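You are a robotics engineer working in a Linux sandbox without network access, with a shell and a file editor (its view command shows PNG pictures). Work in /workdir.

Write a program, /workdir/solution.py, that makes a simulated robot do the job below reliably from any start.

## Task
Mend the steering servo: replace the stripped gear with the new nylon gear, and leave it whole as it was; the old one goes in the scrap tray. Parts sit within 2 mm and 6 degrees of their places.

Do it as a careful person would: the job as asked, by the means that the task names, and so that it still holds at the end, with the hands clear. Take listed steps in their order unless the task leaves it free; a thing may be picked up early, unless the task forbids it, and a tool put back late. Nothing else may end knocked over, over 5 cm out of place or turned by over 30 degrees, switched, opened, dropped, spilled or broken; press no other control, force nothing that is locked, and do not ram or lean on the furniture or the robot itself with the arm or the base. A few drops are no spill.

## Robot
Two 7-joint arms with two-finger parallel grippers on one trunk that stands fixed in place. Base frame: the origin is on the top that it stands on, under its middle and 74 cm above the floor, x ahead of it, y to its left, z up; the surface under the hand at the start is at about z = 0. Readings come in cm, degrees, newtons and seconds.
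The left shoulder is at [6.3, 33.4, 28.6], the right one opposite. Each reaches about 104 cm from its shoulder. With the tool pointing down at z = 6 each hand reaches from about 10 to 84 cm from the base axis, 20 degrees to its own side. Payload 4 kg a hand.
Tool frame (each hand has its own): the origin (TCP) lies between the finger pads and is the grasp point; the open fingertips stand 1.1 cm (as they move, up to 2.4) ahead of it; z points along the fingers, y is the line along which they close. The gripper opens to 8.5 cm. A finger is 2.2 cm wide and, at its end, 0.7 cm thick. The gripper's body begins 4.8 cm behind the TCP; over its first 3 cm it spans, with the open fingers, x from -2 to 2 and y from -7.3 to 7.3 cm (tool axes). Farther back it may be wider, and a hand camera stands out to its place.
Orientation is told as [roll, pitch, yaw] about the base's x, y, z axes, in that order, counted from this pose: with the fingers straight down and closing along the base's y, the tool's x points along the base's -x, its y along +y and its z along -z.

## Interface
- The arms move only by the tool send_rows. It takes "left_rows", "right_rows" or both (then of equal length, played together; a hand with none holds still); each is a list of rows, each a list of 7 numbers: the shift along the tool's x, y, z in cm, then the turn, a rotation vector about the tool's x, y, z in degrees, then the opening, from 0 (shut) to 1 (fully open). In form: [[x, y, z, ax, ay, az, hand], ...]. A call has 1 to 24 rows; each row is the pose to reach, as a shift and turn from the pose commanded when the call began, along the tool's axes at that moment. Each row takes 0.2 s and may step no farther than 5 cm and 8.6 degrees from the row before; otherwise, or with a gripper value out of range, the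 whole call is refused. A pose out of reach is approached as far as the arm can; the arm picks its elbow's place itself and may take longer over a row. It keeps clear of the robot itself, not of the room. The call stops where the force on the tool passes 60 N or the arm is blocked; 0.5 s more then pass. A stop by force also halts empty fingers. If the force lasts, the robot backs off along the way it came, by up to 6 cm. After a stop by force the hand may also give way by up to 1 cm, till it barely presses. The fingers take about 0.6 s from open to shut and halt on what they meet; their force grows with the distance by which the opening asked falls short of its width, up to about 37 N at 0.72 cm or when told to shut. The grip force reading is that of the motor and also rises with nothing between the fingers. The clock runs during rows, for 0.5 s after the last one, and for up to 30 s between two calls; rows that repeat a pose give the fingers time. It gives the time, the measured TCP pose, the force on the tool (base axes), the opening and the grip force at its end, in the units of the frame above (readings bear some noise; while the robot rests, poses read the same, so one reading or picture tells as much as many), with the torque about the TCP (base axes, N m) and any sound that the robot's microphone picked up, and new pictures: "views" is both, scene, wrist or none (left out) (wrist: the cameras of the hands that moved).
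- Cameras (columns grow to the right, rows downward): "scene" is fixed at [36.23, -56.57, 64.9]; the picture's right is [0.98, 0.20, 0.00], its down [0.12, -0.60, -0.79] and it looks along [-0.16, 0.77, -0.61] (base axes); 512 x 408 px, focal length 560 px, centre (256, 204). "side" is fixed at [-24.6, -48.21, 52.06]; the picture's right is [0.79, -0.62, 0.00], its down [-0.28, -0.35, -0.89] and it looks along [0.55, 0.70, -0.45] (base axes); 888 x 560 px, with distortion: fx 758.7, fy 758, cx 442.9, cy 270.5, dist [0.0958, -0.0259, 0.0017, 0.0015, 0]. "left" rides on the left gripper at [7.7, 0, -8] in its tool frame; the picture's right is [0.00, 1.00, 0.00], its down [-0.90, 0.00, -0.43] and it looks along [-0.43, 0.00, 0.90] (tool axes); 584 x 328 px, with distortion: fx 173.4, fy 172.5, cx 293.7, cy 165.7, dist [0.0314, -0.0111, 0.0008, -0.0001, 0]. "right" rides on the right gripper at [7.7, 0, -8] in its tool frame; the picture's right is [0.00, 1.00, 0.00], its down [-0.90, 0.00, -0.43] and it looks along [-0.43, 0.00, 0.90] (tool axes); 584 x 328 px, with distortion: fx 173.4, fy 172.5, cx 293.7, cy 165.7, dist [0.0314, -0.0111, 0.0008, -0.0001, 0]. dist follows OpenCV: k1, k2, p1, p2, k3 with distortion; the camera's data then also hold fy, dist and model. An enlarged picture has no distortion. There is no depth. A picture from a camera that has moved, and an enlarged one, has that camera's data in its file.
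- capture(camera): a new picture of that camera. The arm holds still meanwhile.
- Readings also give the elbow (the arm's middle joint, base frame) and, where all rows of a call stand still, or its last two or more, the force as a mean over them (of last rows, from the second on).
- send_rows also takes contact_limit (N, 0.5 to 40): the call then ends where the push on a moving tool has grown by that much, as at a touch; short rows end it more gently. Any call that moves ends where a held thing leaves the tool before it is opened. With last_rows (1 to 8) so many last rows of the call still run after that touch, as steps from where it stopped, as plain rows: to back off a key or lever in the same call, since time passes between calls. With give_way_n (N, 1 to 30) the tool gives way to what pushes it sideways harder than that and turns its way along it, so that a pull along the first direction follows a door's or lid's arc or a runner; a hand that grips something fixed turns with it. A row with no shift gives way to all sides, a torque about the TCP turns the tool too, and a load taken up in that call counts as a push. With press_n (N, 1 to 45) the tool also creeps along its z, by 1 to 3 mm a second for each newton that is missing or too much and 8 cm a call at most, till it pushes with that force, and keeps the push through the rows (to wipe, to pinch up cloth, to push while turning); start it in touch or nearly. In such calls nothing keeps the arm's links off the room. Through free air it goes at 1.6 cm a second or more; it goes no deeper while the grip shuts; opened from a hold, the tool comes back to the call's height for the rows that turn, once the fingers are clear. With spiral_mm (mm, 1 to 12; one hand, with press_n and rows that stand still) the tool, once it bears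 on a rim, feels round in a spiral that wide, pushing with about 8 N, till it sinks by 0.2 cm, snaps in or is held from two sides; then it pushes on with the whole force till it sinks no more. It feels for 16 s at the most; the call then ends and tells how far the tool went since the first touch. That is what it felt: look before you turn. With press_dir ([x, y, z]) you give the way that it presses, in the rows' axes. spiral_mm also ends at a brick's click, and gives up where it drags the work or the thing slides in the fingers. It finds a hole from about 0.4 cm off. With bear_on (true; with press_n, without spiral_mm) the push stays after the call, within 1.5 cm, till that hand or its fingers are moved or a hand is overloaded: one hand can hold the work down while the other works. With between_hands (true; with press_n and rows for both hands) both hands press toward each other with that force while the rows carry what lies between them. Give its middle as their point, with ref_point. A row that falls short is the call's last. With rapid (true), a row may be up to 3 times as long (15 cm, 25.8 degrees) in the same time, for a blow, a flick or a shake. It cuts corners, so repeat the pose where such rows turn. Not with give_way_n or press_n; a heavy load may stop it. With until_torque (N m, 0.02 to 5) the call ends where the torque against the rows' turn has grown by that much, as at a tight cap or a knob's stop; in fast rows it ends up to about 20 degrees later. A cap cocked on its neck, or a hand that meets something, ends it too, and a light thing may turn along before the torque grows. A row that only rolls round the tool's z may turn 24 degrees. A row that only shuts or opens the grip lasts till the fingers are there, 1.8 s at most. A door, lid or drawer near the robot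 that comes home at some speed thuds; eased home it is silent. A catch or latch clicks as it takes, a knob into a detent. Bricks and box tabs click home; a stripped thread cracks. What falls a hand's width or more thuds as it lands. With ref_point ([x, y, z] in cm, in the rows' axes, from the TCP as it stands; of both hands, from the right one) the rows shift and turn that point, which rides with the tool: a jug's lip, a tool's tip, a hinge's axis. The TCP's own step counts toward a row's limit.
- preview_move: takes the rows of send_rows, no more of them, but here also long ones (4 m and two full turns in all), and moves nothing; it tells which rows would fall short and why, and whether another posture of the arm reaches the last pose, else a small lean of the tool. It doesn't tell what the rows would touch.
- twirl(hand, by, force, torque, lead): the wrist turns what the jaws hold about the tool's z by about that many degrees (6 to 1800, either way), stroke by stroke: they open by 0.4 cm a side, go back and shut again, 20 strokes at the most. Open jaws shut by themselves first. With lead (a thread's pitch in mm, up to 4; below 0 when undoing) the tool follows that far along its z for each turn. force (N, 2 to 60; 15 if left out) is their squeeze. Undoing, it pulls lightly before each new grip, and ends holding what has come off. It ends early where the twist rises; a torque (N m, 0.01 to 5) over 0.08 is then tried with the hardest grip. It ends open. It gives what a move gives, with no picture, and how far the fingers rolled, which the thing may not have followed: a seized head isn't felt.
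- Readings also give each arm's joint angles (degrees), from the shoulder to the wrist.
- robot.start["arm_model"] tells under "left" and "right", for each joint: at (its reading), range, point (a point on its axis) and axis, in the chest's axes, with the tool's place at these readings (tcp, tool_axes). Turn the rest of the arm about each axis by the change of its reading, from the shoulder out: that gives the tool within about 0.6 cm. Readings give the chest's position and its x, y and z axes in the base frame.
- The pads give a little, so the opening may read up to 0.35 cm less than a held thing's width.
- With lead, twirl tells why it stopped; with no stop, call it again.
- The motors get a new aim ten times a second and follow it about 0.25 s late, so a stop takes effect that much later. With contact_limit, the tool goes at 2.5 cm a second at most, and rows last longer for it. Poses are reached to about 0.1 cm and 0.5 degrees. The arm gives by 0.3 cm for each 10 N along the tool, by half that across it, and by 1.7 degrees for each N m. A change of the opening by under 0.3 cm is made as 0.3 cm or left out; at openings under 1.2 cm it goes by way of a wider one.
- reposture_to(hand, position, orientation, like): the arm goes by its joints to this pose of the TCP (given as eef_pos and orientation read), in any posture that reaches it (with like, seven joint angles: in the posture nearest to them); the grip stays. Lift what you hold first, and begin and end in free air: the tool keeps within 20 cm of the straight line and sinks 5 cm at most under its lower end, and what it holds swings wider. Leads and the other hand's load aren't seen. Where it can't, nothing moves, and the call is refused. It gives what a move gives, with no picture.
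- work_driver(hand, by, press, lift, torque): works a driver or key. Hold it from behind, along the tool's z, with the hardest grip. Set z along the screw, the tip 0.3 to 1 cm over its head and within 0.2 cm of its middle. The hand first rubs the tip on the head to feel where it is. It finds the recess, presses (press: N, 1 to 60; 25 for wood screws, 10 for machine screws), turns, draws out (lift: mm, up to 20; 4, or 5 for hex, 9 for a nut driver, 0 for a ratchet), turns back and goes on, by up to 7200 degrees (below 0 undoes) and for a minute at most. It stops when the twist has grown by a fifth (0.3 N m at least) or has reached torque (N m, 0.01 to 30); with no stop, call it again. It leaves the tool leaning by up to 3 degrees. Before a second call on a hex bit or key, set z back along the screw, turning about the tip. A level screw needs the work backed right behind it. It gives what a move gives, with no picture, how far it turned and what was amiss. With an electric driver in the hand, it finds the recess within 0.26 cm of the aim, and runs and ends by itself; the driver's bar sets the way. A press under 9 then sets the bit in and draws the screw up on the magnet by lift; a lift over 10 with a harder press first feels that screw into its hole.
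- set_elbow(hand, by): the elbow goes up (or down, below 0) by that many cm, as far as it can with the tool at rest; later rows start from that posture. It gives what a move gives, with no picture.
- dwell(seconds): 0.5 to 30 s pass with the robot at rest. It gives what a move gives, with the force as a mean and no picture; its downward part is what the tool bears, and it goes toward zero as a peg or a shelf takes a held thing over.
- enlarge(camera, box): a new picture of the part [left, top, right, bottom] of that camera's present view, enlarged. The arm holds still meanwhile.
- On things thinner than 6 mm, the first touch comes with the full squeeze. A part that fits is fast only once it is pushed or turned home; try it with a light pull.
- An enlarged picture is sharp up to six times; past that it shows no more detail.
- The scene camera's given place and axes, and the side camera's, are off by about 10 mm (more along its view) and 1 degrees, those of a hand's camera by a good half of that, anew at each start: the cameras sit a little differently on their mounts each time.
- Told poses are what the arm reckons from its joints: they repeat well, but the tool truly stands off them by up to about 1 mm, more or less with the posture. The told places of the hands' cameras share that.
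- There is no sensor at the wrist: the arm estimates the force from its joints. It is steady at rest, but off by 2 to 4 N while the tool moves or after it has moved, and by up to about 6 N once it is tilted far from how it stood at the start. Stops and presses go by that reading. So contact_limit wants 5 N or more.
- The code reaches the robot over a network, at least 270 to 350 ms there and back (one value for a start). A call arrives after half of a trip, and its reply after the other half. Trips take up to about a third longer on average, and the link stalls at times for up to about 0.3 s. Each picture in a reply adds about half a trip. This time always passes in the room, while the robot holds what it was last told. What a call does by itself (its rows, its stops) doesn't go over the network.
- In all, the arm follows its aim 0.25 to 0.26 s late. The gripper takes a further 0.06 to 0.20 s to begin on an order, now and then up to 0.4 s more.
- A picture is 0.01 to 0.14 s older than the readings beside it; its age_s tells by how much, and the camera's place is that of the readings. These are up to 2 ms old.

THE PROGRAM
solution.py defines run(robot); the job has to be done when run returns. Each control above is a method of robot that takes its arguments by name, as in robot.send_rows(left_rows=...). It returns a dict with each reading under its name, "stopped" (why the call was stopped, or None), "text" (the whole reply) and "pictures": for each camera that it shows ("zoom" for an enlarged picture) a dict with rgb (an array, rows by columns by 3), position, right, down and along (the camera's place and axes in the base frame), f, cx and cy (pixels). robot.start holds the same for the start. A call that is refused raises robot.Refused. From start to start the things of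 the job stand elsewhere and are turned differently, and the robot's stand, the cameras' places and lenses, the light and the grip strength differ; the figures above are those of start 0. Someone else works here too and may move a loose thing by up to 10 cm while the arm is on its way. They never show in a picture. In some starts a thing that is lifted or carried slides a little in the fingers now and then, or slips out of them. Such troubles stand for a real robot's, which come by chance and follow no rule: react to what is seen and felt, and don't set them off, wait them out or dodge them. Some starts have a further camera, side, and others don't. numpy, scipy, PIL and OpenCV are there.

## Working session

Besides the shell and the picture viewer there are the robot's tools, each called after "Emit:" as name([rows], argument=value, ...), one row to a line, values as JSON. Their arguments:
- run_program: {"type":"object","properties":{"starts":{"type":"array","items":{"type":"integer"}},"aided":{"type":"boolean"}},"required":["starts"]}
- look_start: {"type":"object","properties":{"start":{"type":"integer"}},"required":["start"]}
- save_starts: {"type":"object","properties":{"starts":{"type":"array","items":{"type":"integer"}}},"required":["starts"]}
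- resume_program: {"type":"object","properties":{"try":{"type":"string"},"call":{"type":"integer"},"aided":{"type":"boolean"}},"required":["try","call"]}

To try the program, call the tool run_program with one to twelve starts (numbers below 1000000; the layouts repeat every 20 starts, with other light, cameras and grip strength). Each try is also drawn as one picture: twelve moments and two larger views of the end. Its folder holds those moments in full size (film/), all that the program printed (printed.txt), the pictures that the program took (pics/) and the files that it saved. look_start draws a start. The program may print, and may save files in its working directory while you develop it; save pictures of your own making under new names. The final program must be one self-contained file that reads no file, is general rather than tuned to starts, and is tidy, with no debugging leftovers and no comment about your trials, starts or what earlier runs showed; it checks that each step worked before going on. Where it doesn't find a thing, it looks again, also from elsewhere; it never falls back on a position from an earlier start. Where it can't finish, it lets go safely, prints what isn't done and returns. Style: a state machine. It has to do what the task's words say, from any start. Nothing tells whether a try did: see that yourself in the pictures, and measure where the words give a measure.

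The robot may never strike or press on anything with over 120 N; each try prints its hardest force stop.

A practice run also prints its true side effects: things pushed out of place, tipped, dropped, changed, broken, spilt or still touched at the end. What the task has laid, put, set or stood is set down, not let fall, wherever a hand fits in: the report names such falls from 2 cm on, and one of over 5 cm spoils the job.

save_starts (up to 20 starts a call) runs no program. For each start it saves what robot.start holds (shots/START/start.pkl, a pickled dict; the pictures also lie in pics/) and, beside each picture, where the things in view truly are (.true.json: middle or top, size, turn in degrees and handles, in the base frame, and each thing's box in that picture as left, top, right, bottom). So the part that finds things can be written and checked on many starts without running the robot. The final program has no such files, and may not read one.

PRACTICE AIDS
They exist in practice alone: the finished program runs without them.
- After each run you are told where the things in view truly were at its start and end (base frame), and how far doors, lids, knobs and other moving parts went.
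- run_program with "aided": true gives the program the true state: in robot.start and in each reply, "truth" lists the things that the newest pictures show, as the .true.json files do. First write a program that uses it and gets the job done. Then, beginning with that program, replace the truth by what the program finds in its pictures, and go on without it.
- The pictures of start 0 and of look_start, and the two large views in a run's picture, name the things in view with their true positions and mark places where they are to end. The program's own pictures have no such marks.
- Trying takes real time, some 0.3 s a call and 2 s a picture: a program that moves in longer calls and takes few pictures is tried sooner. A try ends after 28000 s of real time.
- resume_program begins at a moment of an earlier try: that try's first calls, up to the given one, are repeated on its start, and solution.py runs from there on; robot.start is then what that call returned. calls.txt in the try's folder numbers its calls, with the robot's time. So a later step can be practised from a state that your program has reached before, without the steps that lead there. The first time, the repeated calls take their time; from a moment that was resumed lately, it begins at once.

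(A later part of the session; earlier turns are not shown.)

```bash
cd /workdir && cat dev/show.sh; ls runs | tail -30; for s in 109 113 118; do echo == $s; grep -B1 TRUE runs/021_start$s/printed.txt | grep -v '^--' | paste - - | cut -c1-230; done
```

```text
#!/bin/bash
# show.sh RUN [from] [to]: compact log
f=/workdir/runs/$1/printed.txt
sed -e 's/"stopped in row \([0-9]*\) (\(.*\) hand): the force on the tool changed.*got"/touch r\1/' -e "s/{'contact_limit': \(.*\)} at/cl\1 at/" -e 's/ ([0-9.]*s)$//' -e 's/^   */ /' $f | awk -v a=${2:-0} -v b=${3:-99999} '{ if ($2 ~ /^[A-Z]+$/ && $1+0==$1) t=$1; if (t>=a && t<=b) print }' | cut -c1-220
013_start13
013_start17
013_start4
013_start8
014_start1
015_start1
016_start17
017_start100
017_start101
017_start103
017_start104
017_start105
017_start106
017_start107
017_start109
017_start110
017_start111
017_start113
017_start117
018_start106
019_start100
019_start109
019_start113
019_start117
020_start109
020_start113
020_start118
021_start109
021_start113
021_start118
== 109
   0.0 SURVEY right None -> None	      TRUE steering [30.5, 13.5, 4.2] -126.0 0; repair [27.3, 6.5, 1.4] -100.0 0; scrap [13.5, 1.6, 2.0] 114.0 7;
   0.0 SEARCH right servo -> None	      TRUE steering [30.5, 13.5, 4.2] -126.0 0; repair [27.3, 6.5, 1.4] -100.0 0; scrap [13.5, 1.6, 2.0] 114.0 7;
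  17.7 CALIBRATE right None -> None	      TRUE steering [30.5, 13.5, 4.2] -126.0 0; repair [27.3, 6.5, 1.4] -100.0 0; scrap [13.5, 1.6, 2.0] 114.0 7;
  43.1 SEARCH right scrap tray -> None	      TRUE steering [30.5, 13.5, 4.2] -126.0 0; repair [27.3, 6.5, 1.4] -100.0 0; scrap [13.5, 1.6, 2.0] 114.0 7;
  53.4 SEARCH right peg -> None	      TRUE steering [30.5, 13.5, 4.2] -126.0 0; scrap [13.5, 1.6, 2.0] 114.0 7; repair [27.3, 6.5, 1.4] -100.0 0;
  63.0 SEARCH right nylon gear -> None	      TRUE steering [30.5, 13.5, 4.2] -126.0 0; scrap [13.5, 1.6, 2.0] 114.0 7; repair [27.3, 6.5, 1.4] -100.0 0;
  72.8 APPROACH right servo horn -> None	      TRUE steering [30.5, 13.5, 4.2] -126.0 0; scrap [13.5, 1.6, 2.0] 114.0 7; repair [27.3, 6.5, 1.4] -100.0 0;
  81.9 GRASP right servo horn -> None	      TRUE steering [30.5, 13.5, 4.2] -126.0 0; repair [27.3, 6.5, 1.4] -100.0 0; scrap [13.5, 1.6, 2.0] 114.0 7;
  93.5 CARRY right servo horn -> None	      TRUE steering [30.5, 13.5, 4.2] -126.0 0; repair [27.3, 6.5, 1.4] -100.0 0; scrap [13.5, 1.6, 2.0] 113.0 7;
  96.0 ALIGN right servo horn -> None	      TRUE steering [30.5, 13.5, 4.2] -126.0 0; repair [27.3, 6.5, 1.4] -100.0 0; scrap [13.5, 1.6, 2.0] 113.0 7;
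 101.8 LAY right servo horn -> None	      TRUE steering [30.5, 13.5, 4.2] -126.0 0; repair [27.3, 6.5, 1.4] -100.0 0; scrap [13.5, 1.6, 2.0] 113.0 7;
 107.8 RELEASE right servo horn -> None	      TRUE steering [30.5, 13.5, 4.1] -126.0 0; repair [27.3, 6.5, 1.3] -100.0 0; scrap [13.6, 1.6, 2.0] 113.0 7;
 113.5 APPROACH right gear cover -> None	      TRUE steering [30.5, 13.5, 4.2] -126.0 0; repair [27.3, 6.5, 1.4] -100.0 0; scrap [13.6, 1.6, 2.0] 113.0 8;
 121.2 GRASP right gear cover -> None	      TRUE steering [30.5, 13.5, 4.2] -126.0 0; repair [27.3, 6.5, 1.4] -100.0 0; scrap [13.6, 1.6, 2.0] 113.0 8;
 136.2 CARRY right gear cover -> None	      TRUE steering [30.5, 13.4, 4.2] -126.0 0; repair [27.3, 6.5, 1.4] -100.0 0; scrap [13.8, 1.6, 2.0] 112.0 8;
 139.0 ALIGN right gear cover -> None	      TRUE steering [30.5, 13.4, 4.2] -126.0 0; repair [27.3, 6.5, 1.4] -100.0 0; scrap [13.8, 1.6, 2.0] 112.0 8;
 145.1 LAY right gear cover -> None	      TRUE steering [30.5, 13.4, 4.2] -126.0 0; repair [27.3, 6.5, 1.4] -100.0 0; scrap [13.8, 1.6, 2.0] 112.0 8;
 151.0 RELEASE right gear cover -> None	      TRUE steering [30.5, 13.4, 4.2] -126.0 0; repair [27.3, 6.5, 1.3] -100.0 0; scrap [13.8, 1.6, 2.0] 112.0 8;
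 156.9 APPROACH right output gear -> peg	      TRUE steering [30.5, 13.4, 4.2] -126.0 0; repair [27.3, 6.5, 1.4] -100.0 0; scrap [13.9, 1.6, 2.0] 111.0 8;
 164.9 GRASP right output gear -> peg	      TRUE steering [30.5, 13.4, 4.2] -126.0 0; repair [27.3, 6.5, 1.4] -100.0 0; scrap [13.9, 1.6, 2.0] 111.0 8;
 177.1 CARRY right output gear -> peg	      TRUE steering [30.5, 13.4, 4.2] -126.0 0; repair [27.3, 6.5, 1.4] -100.0 0; scrap [14.0, 1.7, 2.0] 110.0 8;
 179.9 ALIGN right output gear -> peg	      TRUE steering [30.5, 13.4, 4.2] -126.0 0; scrap [14.0, 1.7, 2.0] 110.0 8; repair [27.3, 6.5, 1.4] -100.0 0;
 186.3 INSERT right output gear -> peg	      TRUE steering [30.5, 13.4, 4.2] -126.0 0; scrap [14.0, 1.7, 2.0] 110.0 8; repair [27.3, 6.5, 1.4] -100.0 0;
 191.2 RELEASE right output gear -> peg	      TRUE steering [30.5, 13.4, 4.2] -126.0 0; scrap [14.1, 1.8, 2.0] 108.0 8; repair [27.3, 6.5, 1.3] -100.0 0;
 196.7 APPROACH right stripped gear -> scrap tray	      TRUE steering [30.5, 13.4, 4.2] -126.0 0; scrap [14.1, 2.2, 2.0] 98.0 9; repair [27.3, 6.5, 1.4] -100.0 0;
 202.8 APPROACH right stripped gear -> scrap tray	      TRUE steering [30.5, 13.4, 4.2] -126.0 0; repair [27.3, 6.5, 1.4] -100.0 0; scrap [14.1, 2.5, 2.0] 93.0 9;
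 207.8 GRASP right stripped gear -> scrap tray	      TRUE steering [30.5, 13.4, 4.2] -126.0 0; repair [27.3, 6.5, 1.4] -100.0 0; scrap [14.1, 2.5, 2.0] 93.0 9;
 220.4 CARRY right stripped gear -> scrap tray	      TRUE steering [30.5, 13.4, 4.2] -126.0 0; repair [27.3, 6.5, 1.4] -100.0 0; scrap [14.0, 2.6, 1.9] 91.0 9;
 223.7 CARRY right stripped gear -> scrap tray	      TRUE steering [30.5, 13.4, 4.2] -126.0 0; scrap [14.0, 2.6, 1.9] 91.0 9; repair [27.3, 6.5, 1.4] -100.0 0;
 228.0 ALIGN right stripped gear -> scrap tray	      TRUE steering [30.5, 13.4, 4.2] -126.0 0; scrap [14.0, 2.6, 1.9] 91.0 9; repair [27.3, 6.5, 1.4] -100.0 0;
 234.0 LAY right stripped gear -> scrap tray	      TRUE steering [30.5, 13.4, 4.2] -126.0 0; scrap [14.0, 2.6, 1.9] 91.0 9; repair [27.3, 6.5, 1.4] -100.0 0;
 240.9 RELEASE right stripped gear -> scrap tray	      TRUE steering [30.5, 13.4, 4.2] -126.0 0; scrap [13.9, 2.8, 1.9] 88.0 9; repair [27.3, 6.5, 1.3] -100.0 0;
 246.5 APPROACH right nylon gear -> servo	      TRUE steering [30.5, 13.4, 4.2] -126.0 0; scrap [13.9, 2.8, 1.9] 87.0 9; repair [27.3, 6.5, 1.4] -100.0 0;
 254.8 GRASP right nylon gear -> servo	      TRUE steering [30.5, 13.4, 4.2] -126.0 0; scrap [13.9, 2.8, 1.9] 87.0 9; repair [27.3, 6.5, 1.4] -100.0 0;
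 266.6 CARRY right nylon gear -> servo	      TRUE steering [30.5, 13.4, 4.2] -126.0 0; scrap [13.8, 2.8, 1.9] 86.0 9; repair [27.3, 6.5, 1.4] -100.0 0;
 270.1 ALIGN right nylon gear -> servo	      TRUE steering [30.5, 13.4, 4.2] -126.0 0; repair [27.3, 6.5, 1.4] -100.0 0; scrap [13.8, 2.8, 1.9] 86.0 9;
 275.6 INSERT right nylon gear -> servo	      TRUE steering [30.5, 13.4, 4.2] -126.0 0; repair [27.3, 6.5, 1.4] -100.0 0; scrap [13.8, 2.8, 1.9] 86.0 9;
 282.8 RELEASE right nylon gear -> servo	      TRUE steering [30.5, 13.4, 4.2] -126.0 0; repair [27.3, 6.5, 1.4] -100.0 0; scrap [13.7, 3.0, 1.9] 85.0 9;
 288.3 APPROACH right output gear -> servo	      TRUE steering [30.5, 13.4, 4.2] -126.0 0; repair [27.3, 6.5, 1.4] -100.0 0; scrap [13.7, 3.0, 1.9] 84.0 9;
 297.1 GRASP right output gear -> servo	      TRUE steering [30.5, 13.4, 4.2] -126.0 0; scrap [13.7, 3.0, 1.9] 84.0 9; repair [27.3, 6.5, 1.4] -100.0 0;
 308.9 CARRY right output gear -> servo	      TRUE steering [30.5, 13.4, 4.2] -126.0 0; scrap [13.7, 3.0, 1.9] 84.0 9; repair [27.4, 6.5, 1.4] -100.0 0;
 312.9 ALIGN right output gear -> servo	      TRUE steering [30.5, 13.4, 4.2] -126.0 0; repair [27.4, 6.5, 1.4] -100.0 0; scrap [13.7, 3.0, 1.9] 84.0 9;
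 318.8 INSERT right output gear -> servo	      TRUE steering [30.5, 13.4, 4.2] -126.0 0; repair [27.4, 6.5, 1.4] -100.0 0; scrap [13.7, 3.0, 1.9] 84.0 9;
 324.3 RELEASE right output gear -> servo	      TRUE steering [30.5, 13.4, 4.2] -126.0 0; repair [27.3, 6.5, 1.4] -100.0 0; scrap [13.6, 3.1, 1.9] 83.0 9;
 329.9 APPROACH right gear cover -> servo	      TRUE steering [30.5, 13.4, 4.2] -126.0 0; repair [27.3, 6.5, 1.4] -100.0 0; scrap [13.6, 3.1, 1.9] 83.0 9;
 339.6 GRASP right gear cover -> servo	      TRUE steering [30.5, 13.4, 4.2] -126.0 0; repair [27.3, 6.5, 1.4] -100.0 0; scrap [13.6, 3.1, 1.9] 83.0 9;
 353.1 CARRY right gear cover -> servo	      TRUE steering [30.5, 13.4, 4.2] -126.0 0; repair [27.3, 6.5, 1.4] -100.0 0; scrap [13.6, 3.1, 1.9] 83.0 9;
 355.5 ALIGN right gear cover -> servo	      TRUE steering [30.5, 13.4, 4.2] -126.0 0; repair [27.3, 6.5, 1.4] -100.0 0; scrap [13.6, 3.1, 1.9] 83.0 9;
 360.9 INSERT right gear cover -> servo	      TRUE steering [30.5, 13.4, 4.2] -126.0 0; repair [27.3, 6.5, 1.4] -100.0 0; scrap [13.6, 3.1, 1.9] 83.0 9;
 391.9 RECOVER right gear cover -> servo	      TRUE steering [30.5, 13.4, 4.2] -126.0 0; repair [27.4, 6.5, 1.4] -100.0 0; scrap [13.5, 3.1, 1.9] 82.0 9;
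 397.2 CARRY right gear cover -> servo	      TRUE steering [30.5, 13.4, 4.2] -126.0 0; repair [27.4, 6.5, 1.4] -100.0 0; scrap [13.5, 3.1, 1.9] 82.0 9;
 399.7 ALIGN right gear cover -> servo	      TRUE steering [30.5, 13.4, 4.2] -126.0 0; repair [27.4, 6.5, 1.4] -100.0 0; scrap [13.5, 3.1, 1.9] 82.0 9;
 405.2 INSERT right gear cover -> servo	      TRUE steering [30.5, 13.4, 4.2] -126.0 0; repair [27.4, 6.5, 1.4] -100.0 0; scrap [13.5, 3.1, 1.9] 82.0 9;
 415.2 SNAP right gear cover -> servo	      TRUE steering [30.5, 13.4, 4.1] -126.0 0; repair [27.4, 6.5, 1.3] -100.0 0; scrap [13.5, 3.1, 1.8] 82.0 9;
 420.5 RELEASE right gear cover -> servo	      TRUE steering [30.5, 13.4, 4.2] -126.0 0; repair [27.4, 6.5, 1.4] -100.0 0; scrap [13.5, 3.2, 1.9] 82.0 9;
 425.9 APPROACH right servo horn -> servo	      TRUE steering [30.5, 13.4, 4.2] -126.0 0; repair [27.4, 6.5, 1.4] -100.0 0; scrap [13.5, 3.2, 1.9] 82.0 9;
 435.1 GRASP right servo horn -> servo	      TRUE steering [30.5, 13.4, 4.2] -126.0 0; repair [27.4, 6.5, 1.4] -100.0 0; scrap [13.5, 3.2, 1.9] 82.0 9;
 446.5 CARRY right servo horn -> servo	      TRUE steering [30.5, 13.4, 4.2] -126.0 0; repair [27.4, 6.5, 1.4] -100.0 0; scrap [13.5, 3.2, 1.9] 82.0 9;
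 450.2 ALIGN right servo horn -> servo	      TRUE steering [30.5, 13.4, 4.2] -126.0 0; repair [27.4, 6.5, 1.4] -100.0 0; scrap [13.5, 3.2, 1.9] 82.0 9;
 455.6 INSERT right servo horn -> servo	      TRUE steering [30.5, 13.4, 4.2] -126.0 0; repair [27.4, 6.5, 1.4] -100.0 0; scrap [13.5, 3.2, 1.9] 82.0 9;
 460.6 RELEASE right servo horn -> servo	      TRUE steering [30.5, 13.4, 4.2] -126.0 0; repair [27.4, 6.5, 1.4] -100.0 0; scrap [13.5, 3.2, 1.9] 82.0 9;
 465.8 INSPECT right None -> None	      TRUE steering [30.5, 13.4, 4.2] -126.0 0; repair [27.4, 6.5, 1.4] -100.0 0; scrap [13.5, 3.2, 1.9] 82.0 9;
 479.3 WITHDRAW right None -> None	      TRUE steering [30.5, 13.4, 4.2] -126.0 0; repair [27.4, 6.5, 1.4] -100.0 0; scrap [13.5, 3.2, 1.9] 82.0 9;
 484.2 REPORT right None -> None	      TRUE steering [30.5, 13.4, 4.2] -126.0 0; repair [27.4, 6.5, 1.4] -100.0 0; scrap [13.5, 3.2, 1.9] 82.0 9;
== 113
   0.0 SURVEY right None -> None	      TRUE steering [26.7, 8.4, 4.2] -85.0 0; repair [25.7, -1.9, 1.4] -80.0 0; scrap [17.0, -16.0, 2.1] -117.0 9;
   0.0 SEARCH right servo -> None	      TRUE steering [26.7, 8.4, 4.2] -85.0 0; repair [25.7, -1.9, 1.4] -80.0 0; scrap [17.0, -16.0, 2.1] -117.0 9;
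  19.3 CALIBRATE right None -> None	      TRUE steering [26.7, 8.4, 4.2] -85.0 0; repair [25.7, -1.9, 1.4] -80.0 0; scrap [17.0, -16.0, 2.1] -117.0 9;
  44.6 SEARCH right scrap tray -> None	      TRUE steering [26.7, 8.4, 4.2] -85.0 0; repair [25.7, -1.9, 1.4] -80.0 0; scrap [17.0, -16.0, 2.1] -117.0 9;
  55.0 SEARCH right peg -> None	      TRUE steering [26.7, 8.4, 4.2] -85.0 0; scrap [17.0, -16.0, 2.1] -117.0 9; repair [25.7, -1.9, 1.4] -80.0 0;
  64.8 SEARCH right nylon gear -> None	      TRUE steering [26.7, 8.4, 4.2] -85.0 0; scrap [17.0, -16.0, 2.1] -117.0 9; repair [25.7, -1.9, 1.4] -80.0 0;
  74.0 APPROACH right servo horn -> None	      TRUE steering [26.7, 8.4, 4.2] -85.0 0; scrap [17.0, -16.0, 2.1] -117.0 9; repair [25.7, -1.9, 1.4] -80.0 0;
  83.2 GRASP right servo horn -> None	      TRUE steering [26.7, 8.4, 4.2] -85.0 0; repair [25.7, -1.9, 1.4] -80.0 0; scrap [17.0, -16.0, 2.1] -117.0 9;
  94.1 CARRY right servo horn -> None	      TRUE steering [26.7, 8.4, 4.2] -85.0 0; repair [25.7, -1.9, 1.4] -80.0 0; scrap [16.9, -16.0, 2.1] -117.0 9;
  97.7 ALIGN right servo horn -> None	      TRUE steering [26.7, 8.4, 4.2] -85.0 0; repair [25.7, -1.9, 1.4] -80.0 0; scrap [16.9, -16.0, 2.1] -117.0 9;
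 103.5 LAY right servo horn -> None	      TRUE steering [26.7, 8.4, 4.2] -85.0 0; repair [25.7, -1.9, 1.4] -80.0 0; scrap [16.9, -16.0, 2.1] -117.0 9;
 109.3 RELEASE right servo horn -> None	      TRUE steering [26.7, 8.4, 4.1] -85.0 0; repair [25.7, -1.9, 1.3] -80.0 0; scrap [16.9, -16.0, 2.1] -116.0 9;
 115.1 APPROACH right gear cover -> None	      TRUE steering [26.7, 8.4, 4.2] -85.0 0; repair [25.8, -1.9, 1.4] -80.0 0; scrap [16.9, -16.0, 2.1] -116.0 9;
 123.4 GRASP right gear cover -> None	      TRUE steering [26.7, 8.4, 4.2] -85.0 0; repair [25.8, -1.9, 1.4] -80.0 0; scrap [16.9, -16.0, 2.1] -116.0 9;
 138.3 CARRY right gear cover -> None	      TRUE steering [26.6, 8.4, 4.2] -85.0 0; repair [25.8, -1.9, 1.4] -80.0 0; scrap [16.8, -16.0, 2.1] -116.0 9;
 141.4 ALIGN right gear cover -> None	      TRUE steering [26.6, 8.4, 4.2] -85.0 0; repair [25.8, -1.9, 1.4] -80.0 0; scrap [16.8, -16.0, 2.1] -116.0 9;
 147.1 LAY right gear cover -> None	      TRUE steering [26.6, 8.4, 4.2] -85.0 0; repair [25.8, -1.9, 1.4] -80.0 0; scrap [16.8, -16.0, 2.1] -116.0 9;
 152.8 RELEASE right gear cover -> None	      TRUE steering [26.6, 8.4, 4.2] -85.0 0; repair [25.8, -1.9, 1.3] -80.0 0; scrap [16.8, -16.0, 2.1] -116.0 9;
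 158.5 APPROACH right output gear -> peg	      TRUE steering [26.6, 8.4, 4.2] -85.0 0; repair [25.8, -1.9, 1.4] -80.0 0; scrap [16.8, -16.0, 2.1] -116.0 9;
 164.9 GRASP right output gear -> peg	      TRUE steering [26.6, 8.4, 4.2] -85.0 0; repair [25.8, -1.9, 1.4] -80.0 0; scrap [16.8, -16.0, 2.1] -116.0 9;
 176.8 CARRY right output gear -> peg	      TRUE steering [26.6, 8.4, 4.2] -85.0 0; repair [25.8, -1.9, 1.4] -80.0 0; scrap [16.7, -16.0, 2.1] -116.0 9;
 181.3 ALIGN right output gear -> peg	      TRUE steering [26.6, 8.4, 4.2] -85.0 0; scrap [16.7, -16.0, 2.1] -116.0 9; repair [25.8, -1.9, 1.4] -80.0 0;
 187.5 INSERT right output gear -> peg	      TRUE steering [26.6, 8.4, 4.2] -85.0 0; scrap [16.7, -16.0, 2.1] -116.0 9; repair [25.8, -1.9, 1.4] -80.0 0;
 191.8 RELEASE right output gear -> peg	      TRUE steering [26.6, 8.4, 4.2] -85.0 0; scrap [16.8, -16.2, 2.1] -111.0 9; repair [25.8, -1.9, 1.3] -80.0 0;
 197.2 APPROACH right stripped gear -> scrap tray	      TRUE steering [26.6, 8.4, 4.2] -85.0 0; scrap [16.5, -16.6, 2.0] -97.0 9; repair [25.8, -1.9, 1.4] -80.0 0;
 204.6 APPROACH right stripped gear -> scrap tray	      TRUE steering [26.6, 8.4, 4.2] -85.0 0; repair [25.8, -1.9, 1.4] -80.0 0; scrap [16.5, -16.7, 2.0] -97.0 9;
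 210.0 GRASP right stripped gear -> scrap tray	      TRUE steering [26.6, 8.4, 4.2] -85.0 0; repair [25.8, -1.9, 1.4] -80.0 0; scrap [16.5, -16.7, 2.0] -97.0 9;
 222.9 CARRY right stripped gear -> scrap tray	      TRUE steering [26.7, 8.4, 4.2] -85.0 0; repair [25.8, -1.9, 1.4] -80.0 0; scrap [16.3, -16.8, 2.0] -94.0 9;
 228.2 CARRY right stripped gear -> scrap tray	      TRUE steering [26.7, 8.4, 4.2] -85.0 0; scrap [16.3, -16.8, 2.0] -94.0 9; repair [25.8, -1.9, 1.4] -80.0 0;
 232.1 ALIGN right stripped gear -> scrap tray	      TRUE steering [26.7, 8.4, 4.2] -85.0 0; scrap [16.3, -16.8, 2.0] -94.0 9; repair [25.8, -1.9, 1.4] -80.0 0;
 237.9 LAY right stripped gear -> scrap tray	      TRUE steering [26.7, 8.4, 4.2] -85.0 0; scrap [16.3, -16.8, 2.0] -94.0 9; repair [25.8, -1.9, 1.4] -80.0 0;
 245.0 RELEASE right stripped gear -> scrap tray	      TRUE steering [26.6, 8.4, 4.2] -85.0 0; scrap [16.1, -16.9, 2.0] -93.0 9; repair [25.8, -1.9, 1.4] -80.0 0;
 250.5 APPROACH right nylon gear -> servo	      TRUE steering [26.6, 8.4, 4.2] -85.0 0; scrap [16.0, -17.0, 2.0] -91.0 9; repair [25.8, -1.9, 1.4] -80.0 0;
 258.2 GRASP right nylon gear -> servo	      TRUE steering [26.6, 8.4, 4.2] -85.0 0; scrap [16.0, -17.0, 2.0] -91.0 9; repair [25.8, -1.9, 1.4] -80.0 0;
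 270.6 CARRY right nylon gear -> servo	      TRUE steering [26.6, 8.4, 4.2] -85.0 0; scrap [16.0, -17.0, 2.0] -91.0 9; repair [25.8, -1.9, 1.4] -80.0 0;
 274.2 ALIGN right nylon gear -> servo	      TRUE steering [26.6, 8.4, 4.2] -85.0 0; repair [25.8, -1.9, 1.4] -80.0 0; scrap [16.0, -17.0, 2.0] -91.0 9;
 279.6 INSERT right nylon gear -> servo	      TRUE steering [26.6, 8.4, 4.2] -85.0 0; repair [25.8, -1.9, 1.4] -80.0 0; scrap [16.0, -17.0, 2.0] -91.0 9;
 286.6 RELEASE right nylon gear -> servo	      TRUE steering [26.6, 8.4, 4.2] -85.0 0; repair [25.8, -1.9, 1.4] -80.0 0; scrap [15.8, -17.2, 1.9] -88.0 9;
 291.9 APPROACH right output gear -> servo	      TRUE steering [26.6, 8.4, 4.2] -85.0 0; repair [25.8, -1.9, 1.4] -80.0 0; scrap [15.8, -17.3, 1.9] -87.0 9;
 300.4 GRASP right output gear -> servo	      TRUE steering [26.6, 8.4, 4.2] -85.0 0; scrap [15.8, -17.3, 1.9] -87.0 9; repair [25.8, -1.9, 1.4] -80.0 0;
 312.1 CARRY right output gear -> servo	      TRUE steering [26.7, 8.4, 4.2] -85.0 0; scrap [15.7, -17.3, 1.9] -86.0 9; repair [25.8, -1.9, 1.4] -80.0 0;
 315.2 ALIGN right output gear -> servo	      TRUE steering [26.7, 8.4, 4.2] -85.0 0; repair [25.8, -1.9, 1.4] -80.0 0; scrap [15.7, -17.3, 1.9] -86.0 9;
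 320.9 INSERT right output gear -> servo	      TRUE steering [26.7, 8.4, 4.2] -85.0 0; repair [25.8, -1.9, 1.4] -80.0 0; scrap [15.7, -17.3, 1.9] -86.0 9;
 326.1 RELEASE right output gear -> servo	      TRUE steering [26.7, 8.5, 4.2] -85.0 0; repair [25.8, -1.9, 1.4] -80.0 0; scrap [15.6, -17.4, 1.9] -85.0 9;
 331.6 APPROACH right gear cover -> servo	      TRUE steering [26.7, 8.5, 4.2] -85.0 0; repair [25.8, -1.9, 1.4] -80.0 0; scrap [15.6, -17.4, 1.9] -85.0 9;
 341.3 GRASP right gear cover -> servo	      TRUE steering [26.7, 8.5, 4.2] -85.0 0; repair [25.8, -1.9, 1.4] -80.0 0; scrap [15.6, -17.4, 1.9] -85.0 9;
 354.3 CARRY right gear cover -> servo	      TRUE steering [26.7, 8.5, 4.2] -85.0 0; repair [25.8, -1.9, 1.4] -80.0 0; scrap [15.6, -17.5, 1.9] -85.0 9;
 357.9 ALIGN right gear cover -> servo	      TRUE steering [26.7, 8.5, 4.2] -85.0 0; repair [25.8, -1.9, 1.4] -80.0 0; scrap [15.6, -17.5, 1.9] -85.0 9;
 363.2 INSERT right gear cover -> servo	      TRUE steering [26.7, 8.5, 4.2] -85.0 0; repair [25.8, -1.9, 1.4] -80.0 0; scrap [15.6, -17.5, 1.9] -85.0 9;
 385.3 RECOVER right gear cover -> servo	      TRUE steering [26.9, 8.3, 4.2] -88.0 0; repair [25.8, -1.9, 1.4] -80.0 0; scrap [15.4, -17.6, 1.9] -82.0 9;
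 389.4 CARRY right gear cover -> servo	      TRUE steering [26.9, 8.3, 4.2] -88.0 0; repair [25.8, -1.9, 1.4] -80.0 0; scrap [15.4, -17.6, 1.9] -82.0 9;
 391.5 ALIGN right gear cover -> servo	      TRUE steering [26.9, 8.3, 4.2] -88.0 0; repair [25.8, -1.9, 1.4] -80.0 0; scrap [15.4, -17.6, 1.9] -82.0 9;
 397.0 INSERT right gear cover -> servo	      TRUE steering [26.9, 8.3, 4.2] -88.0 0; repair [25.8, -1.9, 1.4] -80.0 0; scrap [15.4, -17.6, 1.9] -82.0 9;
 410.9 SNAP right gear cover -> servo	      TRUE steering [26.9, 8.3, 4.1] -88.0 0; repair [25.8, -1.9, 1.3] -80.0 0; scrap [15.4, -17.7, 1.8] -82.0 9;
 415.7 RELEASE right gear cover -> servo	      TRUE steering [26.9, 8.4, 4.2] -88.0 0; repair [25.8, -1.9, 1.4] -80.0 0; scrap [15.3, -17.7, 1.9] -82.0 9;
 421.2 APPROACH right servo horn -> servo	      TRUE steering [26.9, 8.4, 4.2] -88.0 0; repair [25.8, -1.9, 1.4] -80.0 0; scrap [15.3, -17.7, 1.9] -82.0 9;
 430.1 GRASP right servo horn -> servo	      TRUE steering [26.9, 8.4, 4.2] -88.0 0; repair [25.8, -1.9, 1.4] -80.0 0; scrap [15.3, -17.7, 1.9] -82.0 9;
 441.3 CARRY right servo horn -> servo	      TRUE steering [26.9, 8.4, 4.2] -88.0 0; repair [25.8, -1.9, 1.4] -80.0 0; scrap [15.3, -17.7, 1.9] -82.0 9;
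 443.8 ALIGN right servo horn -> servo	      TRUE steering [26.9, 8.4, 4.2] -88.0 0; repair [25.8, -1.9, 1.4] -80.0 0; scrap [15.3, -17.7, 1.9] -82.0 9;
 448.9 INSERT right servo horn -> servo	      TRUE steering [26.9, 8.4, 4.2] -88.0 0; repair [25.8, -1.9, 1.4] -80.0 0; scrap [15.3, -17.7, 1.9] -82.0 9;
 453.4 RELEASE right servo horn -> servo	      TRUE steering [26.9, 8.4, 4.2] -88.0 0; repair [25.8, -1.9, 1.4] -80.0 0; scrap [15.3, -17.7, 1.9] -82.0 9;
 458.4 INSPECT right None -> None	      TRUE steering [26.9, 8.4, 4.2] -88.0 0; repair [25.8, -1.9, 1.4] -80.0 0; scrap [15.3, -17.7, 1.9] -82.0 9;
 471.4 WITHDRAW right None -> None	      TRUE steering [26.9, 8.4, 4.2] -88.0 0; repair [25.8, -1.9, 1.4] -80.0 0; scrap [15.3, -17.7, 1.9] -82.0 9;
 476.3 REPORT right None -> None	      TRUE steering [26.9, 8.4, 4.2] -88.0 0; repair [25.8, -1.9, 1.4] -80.0 0; scrap [15.3, -17.7, 1.9] -82.0 9;
== 118
   0.0 SURVEY right None -> None	      TRUE steering [24.7, 5.5, 4.2] -82.0 0; repair [26.6, 0.9, 1.4] -97.0 0; scrap [12.9, -12.7, 2.0] -160.0 8;
   5.3 SEARCH right servo -> None	      TRUE steering [24.7, 5.5, 4.2] -82.0 0; repair [26.6, 0.9, 1.4] -97.0 0;
  23.4 CALIBRATE right None -> None	      TRUE steering [24.7, 5.5, 4.2] -82.0 0; repair [26.6, 0.9, 1.4] -97.0 0; scrap [12.9, -12.7, 2.0] -160.0 8;
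  49.0 SEARCH right scrap tray -> None	      TRUE steering [24.7, 5.5, 4.2] -82.0 0; repair [26.6, 0.9, 1.4] -97.0 0; scrap [12.9, -12.7, 2.0] -160.0 8;
  58.7 SEARCH right peg -> None	      TRUE steering [24.7, 5.5, 4.2] -82.0 0; scrap [12.9, -12.7, 2.0] -160.0 8; repair [26.6, 0.9, 1.4] -97.0 0;
  67.9 SEARCH right nylon gear -> None	      TRUE steering [24.7, 5.5, 4.2] -82.0 0; scrap [12.9, -12.7, 2.0] -160.0 8; repair [26.6, 0.9, 1.4] -97.0 0;
  76.3 APPROACH right servo horn -> None	      TRUE steering [24.7, 5.5, 4.2] -82.0 0; repair [26.6, 0.9, 1.4] -97.0 0; scrap [12.9, -12.7, 2.0] -160.0 8;
  84.3 GRASP right servo horn -> None	      TRUE steering [24.7, 5.5, 4.2] -82.0 0; repair [26.6, 0.9, 1.4] -97.0 0; scrap [12.9, -12.7, 2.0] -160.0 8;
  95.7 CARRY right servo horn -> None	      TRUE steering [24.7, 5.5, 4.2] -82.0 0; repair [26.6, 0.9, 1.4] -97.0 0; scrap [12.8, -12.6, 2.0] -162.0 8;
  99.8 ALIGN right servo horn -> None	      TRUE steering [24.7, 5.5, 4.2] -82.0 0; repair [26.6, 0.9, 1.4] -97.0 0; scrap [12.8, -12.6, 2.0] -162.0 8;
 105.2 LAY right servo horn -> None	      TRUE steering [24.7, 5.5, 4.2] -82.0 0; repair [26.6, 0.9, 1.4] -97.0 0; scrap [12.8, -12.6, 2.0] -162.0 8;
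 111.1 RELEASE right servo horn -> None	      TRUE steering [24.7, 5.5, 4.2] -82.0 0; repair [26.6, 0.9, 1.3] -97.0 0; scrap [12.8, -12.6, 2.0] -163.0 8;
 116.4 APPROACH right gear cover -> None	      TRUE steering [24.7, 5.5, 4.2] -82.0 0; repair [26.6, 0.9, 1.4] -97.0 0; scrap [12.7, -12.5, 2.0] -163.0 8;
 124.4 GRASP right gear cover -> None	      TRUE steering [24.7, 5.5, 4.2] -82.0 0; repair [26.6, 0.9, 1.4] -97.0 0; scrap [12.7, -12.5, 2.0] -163.0 8;
 138.8 CARRY right gear cover -> None	      TRUE steering [24.7, 5.4, 4.2] -82.0 0; repair [26.6, 0.9, 1.4] -97.0 0; scrap [12.4, -12.3, 2.0] -167.0 8;
 142.3 ALIGN right gear cover -> None	      TRUE steering [24.7, 5.4, 4.2] -82.0 0; repair [26.6, 0.9, 1.4] -97.0 0; scrap [12.4, -12.3, 2.0] -167.0 8;
 147.9 LAY right gear cover -> None	      TRUE steering [24.7, 5.4, 4.2] -82.0 0; repair [26.6, 0.9, 1.4] -97.0 0; scrap [12.4, -12.3, 2.0] -167.0 8;
 153.2 RELEASE right gear cover -> None	      TRUE steering [24.7, 5.4, 4.2] -82.0 0; repair [26.6, 0.9, 1.4] -97.0 0; scrap [12.4, -12.2, 2.0] -168.0 8;
 158.5 APPROACH right output gear -> peg	      TRUE steering [24.7, 5.4, 4.2] -82.0 0; repair [26.6, 0.9, 1.4] -97.0 0; scrap [12.3, -12.2, 2.0] -169.0 8;
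 164.9 GRASP right output gear -> peg	      TRUE steering [24.7, 5.4, 4.2] -82.0 0; repair [26.6, 0.9, 1.4] -97.0 0; scrap [12.3, -12.2, 2.0] -169.0 8;
 176.6 CARRY right output gear -> peg	      TRUE steering [24.7, 5.4, 4.2] -82.0 0; repair [26.6, 0.9, 1.4] -97.0 0; scrap [12.2, -12.1, 2.0] -170.0 8;
 179.0 ALIGN right output gear -> peg	      TRUE steering [24.7, 5.4, 4.2] -82.0 0; scrap [12.2, -12.1, 2.0] -170.0 8; repair [26.6, 0.9, 1.4] -97.0 0;
 185.0 INSERT right output gear -> peg	      TRUE steering [24.7, 5.4, 4.2] -82.0 0; scrap [12.2, -12.1, 2.0] -170.0 8; repair [26.6, 0.9, 1.4] -97.0 0;
 189.8 RELEASE right output gear -> peg	      TRUE steering [24.7, 5.4, 4.1] -82.0 0; scrap [12.1, -12.0, 1.9] -172.0 7; repair [26.6, 0.9, 1.3] -97.0 0;
 195.5 APPROACH right stripped gear -> scrap tray	      TRUE steering [24.7, 5.4, 4.2] -82.0 0; scrap [12.0, -11.9, 1.9] -173.0 8; repair [26.6, 0.9, 1.4] -97.0 0;
 202.0 APPROACH right stripped gear -> scrap tray	      TRUE steering [24.7, 5.4, 4.2] -82.0 0; repair [26.6, 0.9, 1.4] -97.0 0; scrap [12.0, -11.9, 1.9] -173.0 8;
 206.9 GRASP right stripped gear -> scrap tray	      TRUE steering [24.7, 5.4, 4.2] -82.0 0; repair [26.6, 0.9, 1.4] -97.0 0; scrap [12.0, -11.9, 1.9] -173.0 8;
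 219.1 CARRY right stripped gear -> scrap tray	      TRUE steering [24.7, 5.4, 4.2] -82.0 0; repair [26.6, 0.9, 1.4] -97.0 0; scrap [11.9, -11.8, 1.9] -175.0 8;
 223.4 CARRY right stripped gear -> scrap tray	      TRUE steering [24.7, 5.4, 4.2] -82.0 0; scrap [11.9, -11.8, 1.9] -175.0 8; repair [26.6, 0.9, 1.4] -97.0 0;
 227.7 ALIGN right stripped gear -> scrap tray	      TRUE steering [24.7, 5.4, 4.2] -82.0 0; scrap [11.9, -11.8, 1.9] -175.0 8; repair [26.6, 0.9, 1.4] -97.0 0;
 233.4 LAY right stripped gear -> scrap tray	      TRUE steering [24.7, 5.4, 4.2] -82.0 0; scrap [11.9, -11.8, 1.9] -175.0 8; repair [26.6, 0.9, 1.4] -97.0 0;
 236.5 RECOVER right stripped gear -> scrap tray	      TRUE steering [24.7, 5.4, 4.2] -82.0 0; scrap [11.8, -11.6, 1.9] -176.0 7; repair [26.6, 0.9, 1.3] -97.0 0;
 243.1 CARRY right stripped gear -> scrap tray	      TRUE steering [24.7, 5.4, 4.2] -82.0 0; scrap [11.7, -11.5, 1.9] -178.0 8; repair [26.6, 0.9, 1.4] -97.0 0;
 246.1 ALIGN right stripped gear -> scrap tray	      TRUE steering [24.7, 5.4, 4.2] -82.0 0; scrap [11.7, -11.5, 1.9] -178.0 8; repair [26.6, 0.9, 1.4] -97.0 0;
 252.0 LAY right stripped gear -> scrap tray	      TRUE steering [24.7, 5.4, 4.2] -82.0 0; scrap [11.7, -11.5, 1.9] -178.0 8; repair [26.6, 0.9, 1.4] -97.0 0;
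 255.1 RECOVER right stripped gear -> scrap tray	      TRUE steering [24.7, 5.4, 4.2] -82.0 0; scrap [11.7, -11.4, 1.7] -179.0 5; repair [26.6, 0.9, 1.3] -97.0 0;
 261.6 CARRY right stripped gear -> scrap tray	      TRUE steering [24.7, 5.4, 4.2] -82.0 0; scrap [11.6, -11.3, 1.9] 180.0 7; repair [26.6, 0.9, 1.4] -97.0 0;
 264.2 ALIGN right stripped gear -> scrap tray	      TRUE steering [24.7, 5.4, 4.2] -82.0 0; scrap [11.6, -11.3, 1.9] 180.0 7; repair [26.6, 0.9, 1.4] -97.0 0;
 269.9 LAY right stripped gear -> scrap tray	      TRUE steering [24.7, 5.4, 4.2] -82.0 0; scrap [11.6, -11.3, 1.9] 180.0 7; repair [26.6, 0.9, 1.4] -97.0 0;
 272.7 RECOVER right stripped gear -> scrap tray	      TRUE steering [24.7, 5.4, 4.2] -82.0 0; scrap [11.5, -11.2, 1.9] 179.0 7; repair [26.6, 0.9, 1.3] -97.0 0;
 279.2 CARRY right stripped gear -> scrap tray	      TRUE steering [24.7, 5.4, 4.2] -82.0 0; scrap [11.5, -11.1, 1.9] 178.0 7; repair [26.6, 0.9, 1.4] -97.0 0;
 284.2 ABANDON right stripped gear -> None	      TRUE steering [24.7, 5.4, 4.2] -82.0 0; scrap [11.5, -11.1, 1.9] 178.0 7; repair [26.6, 0.9, 1.4] -97.0 0;
 284.2 WITHDRAW right stripped gear -> None	      TRUE steering [24.7, 5.4, 4.2] -82.0 0; scrap [11.5, -11.1, 1.9] 178.0 7; repair [26.6, 0.9, 1.4] -97.0 0;
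 300.6 REPORT right stripped gear -> None	      TRUE steering [24.7, 5.4, 4.2] -82.0 0; scrap [11.4, -10.9, 1.9] 175.0 8; repair [26.6, 0.9, 1.4] -97.0 0;
```

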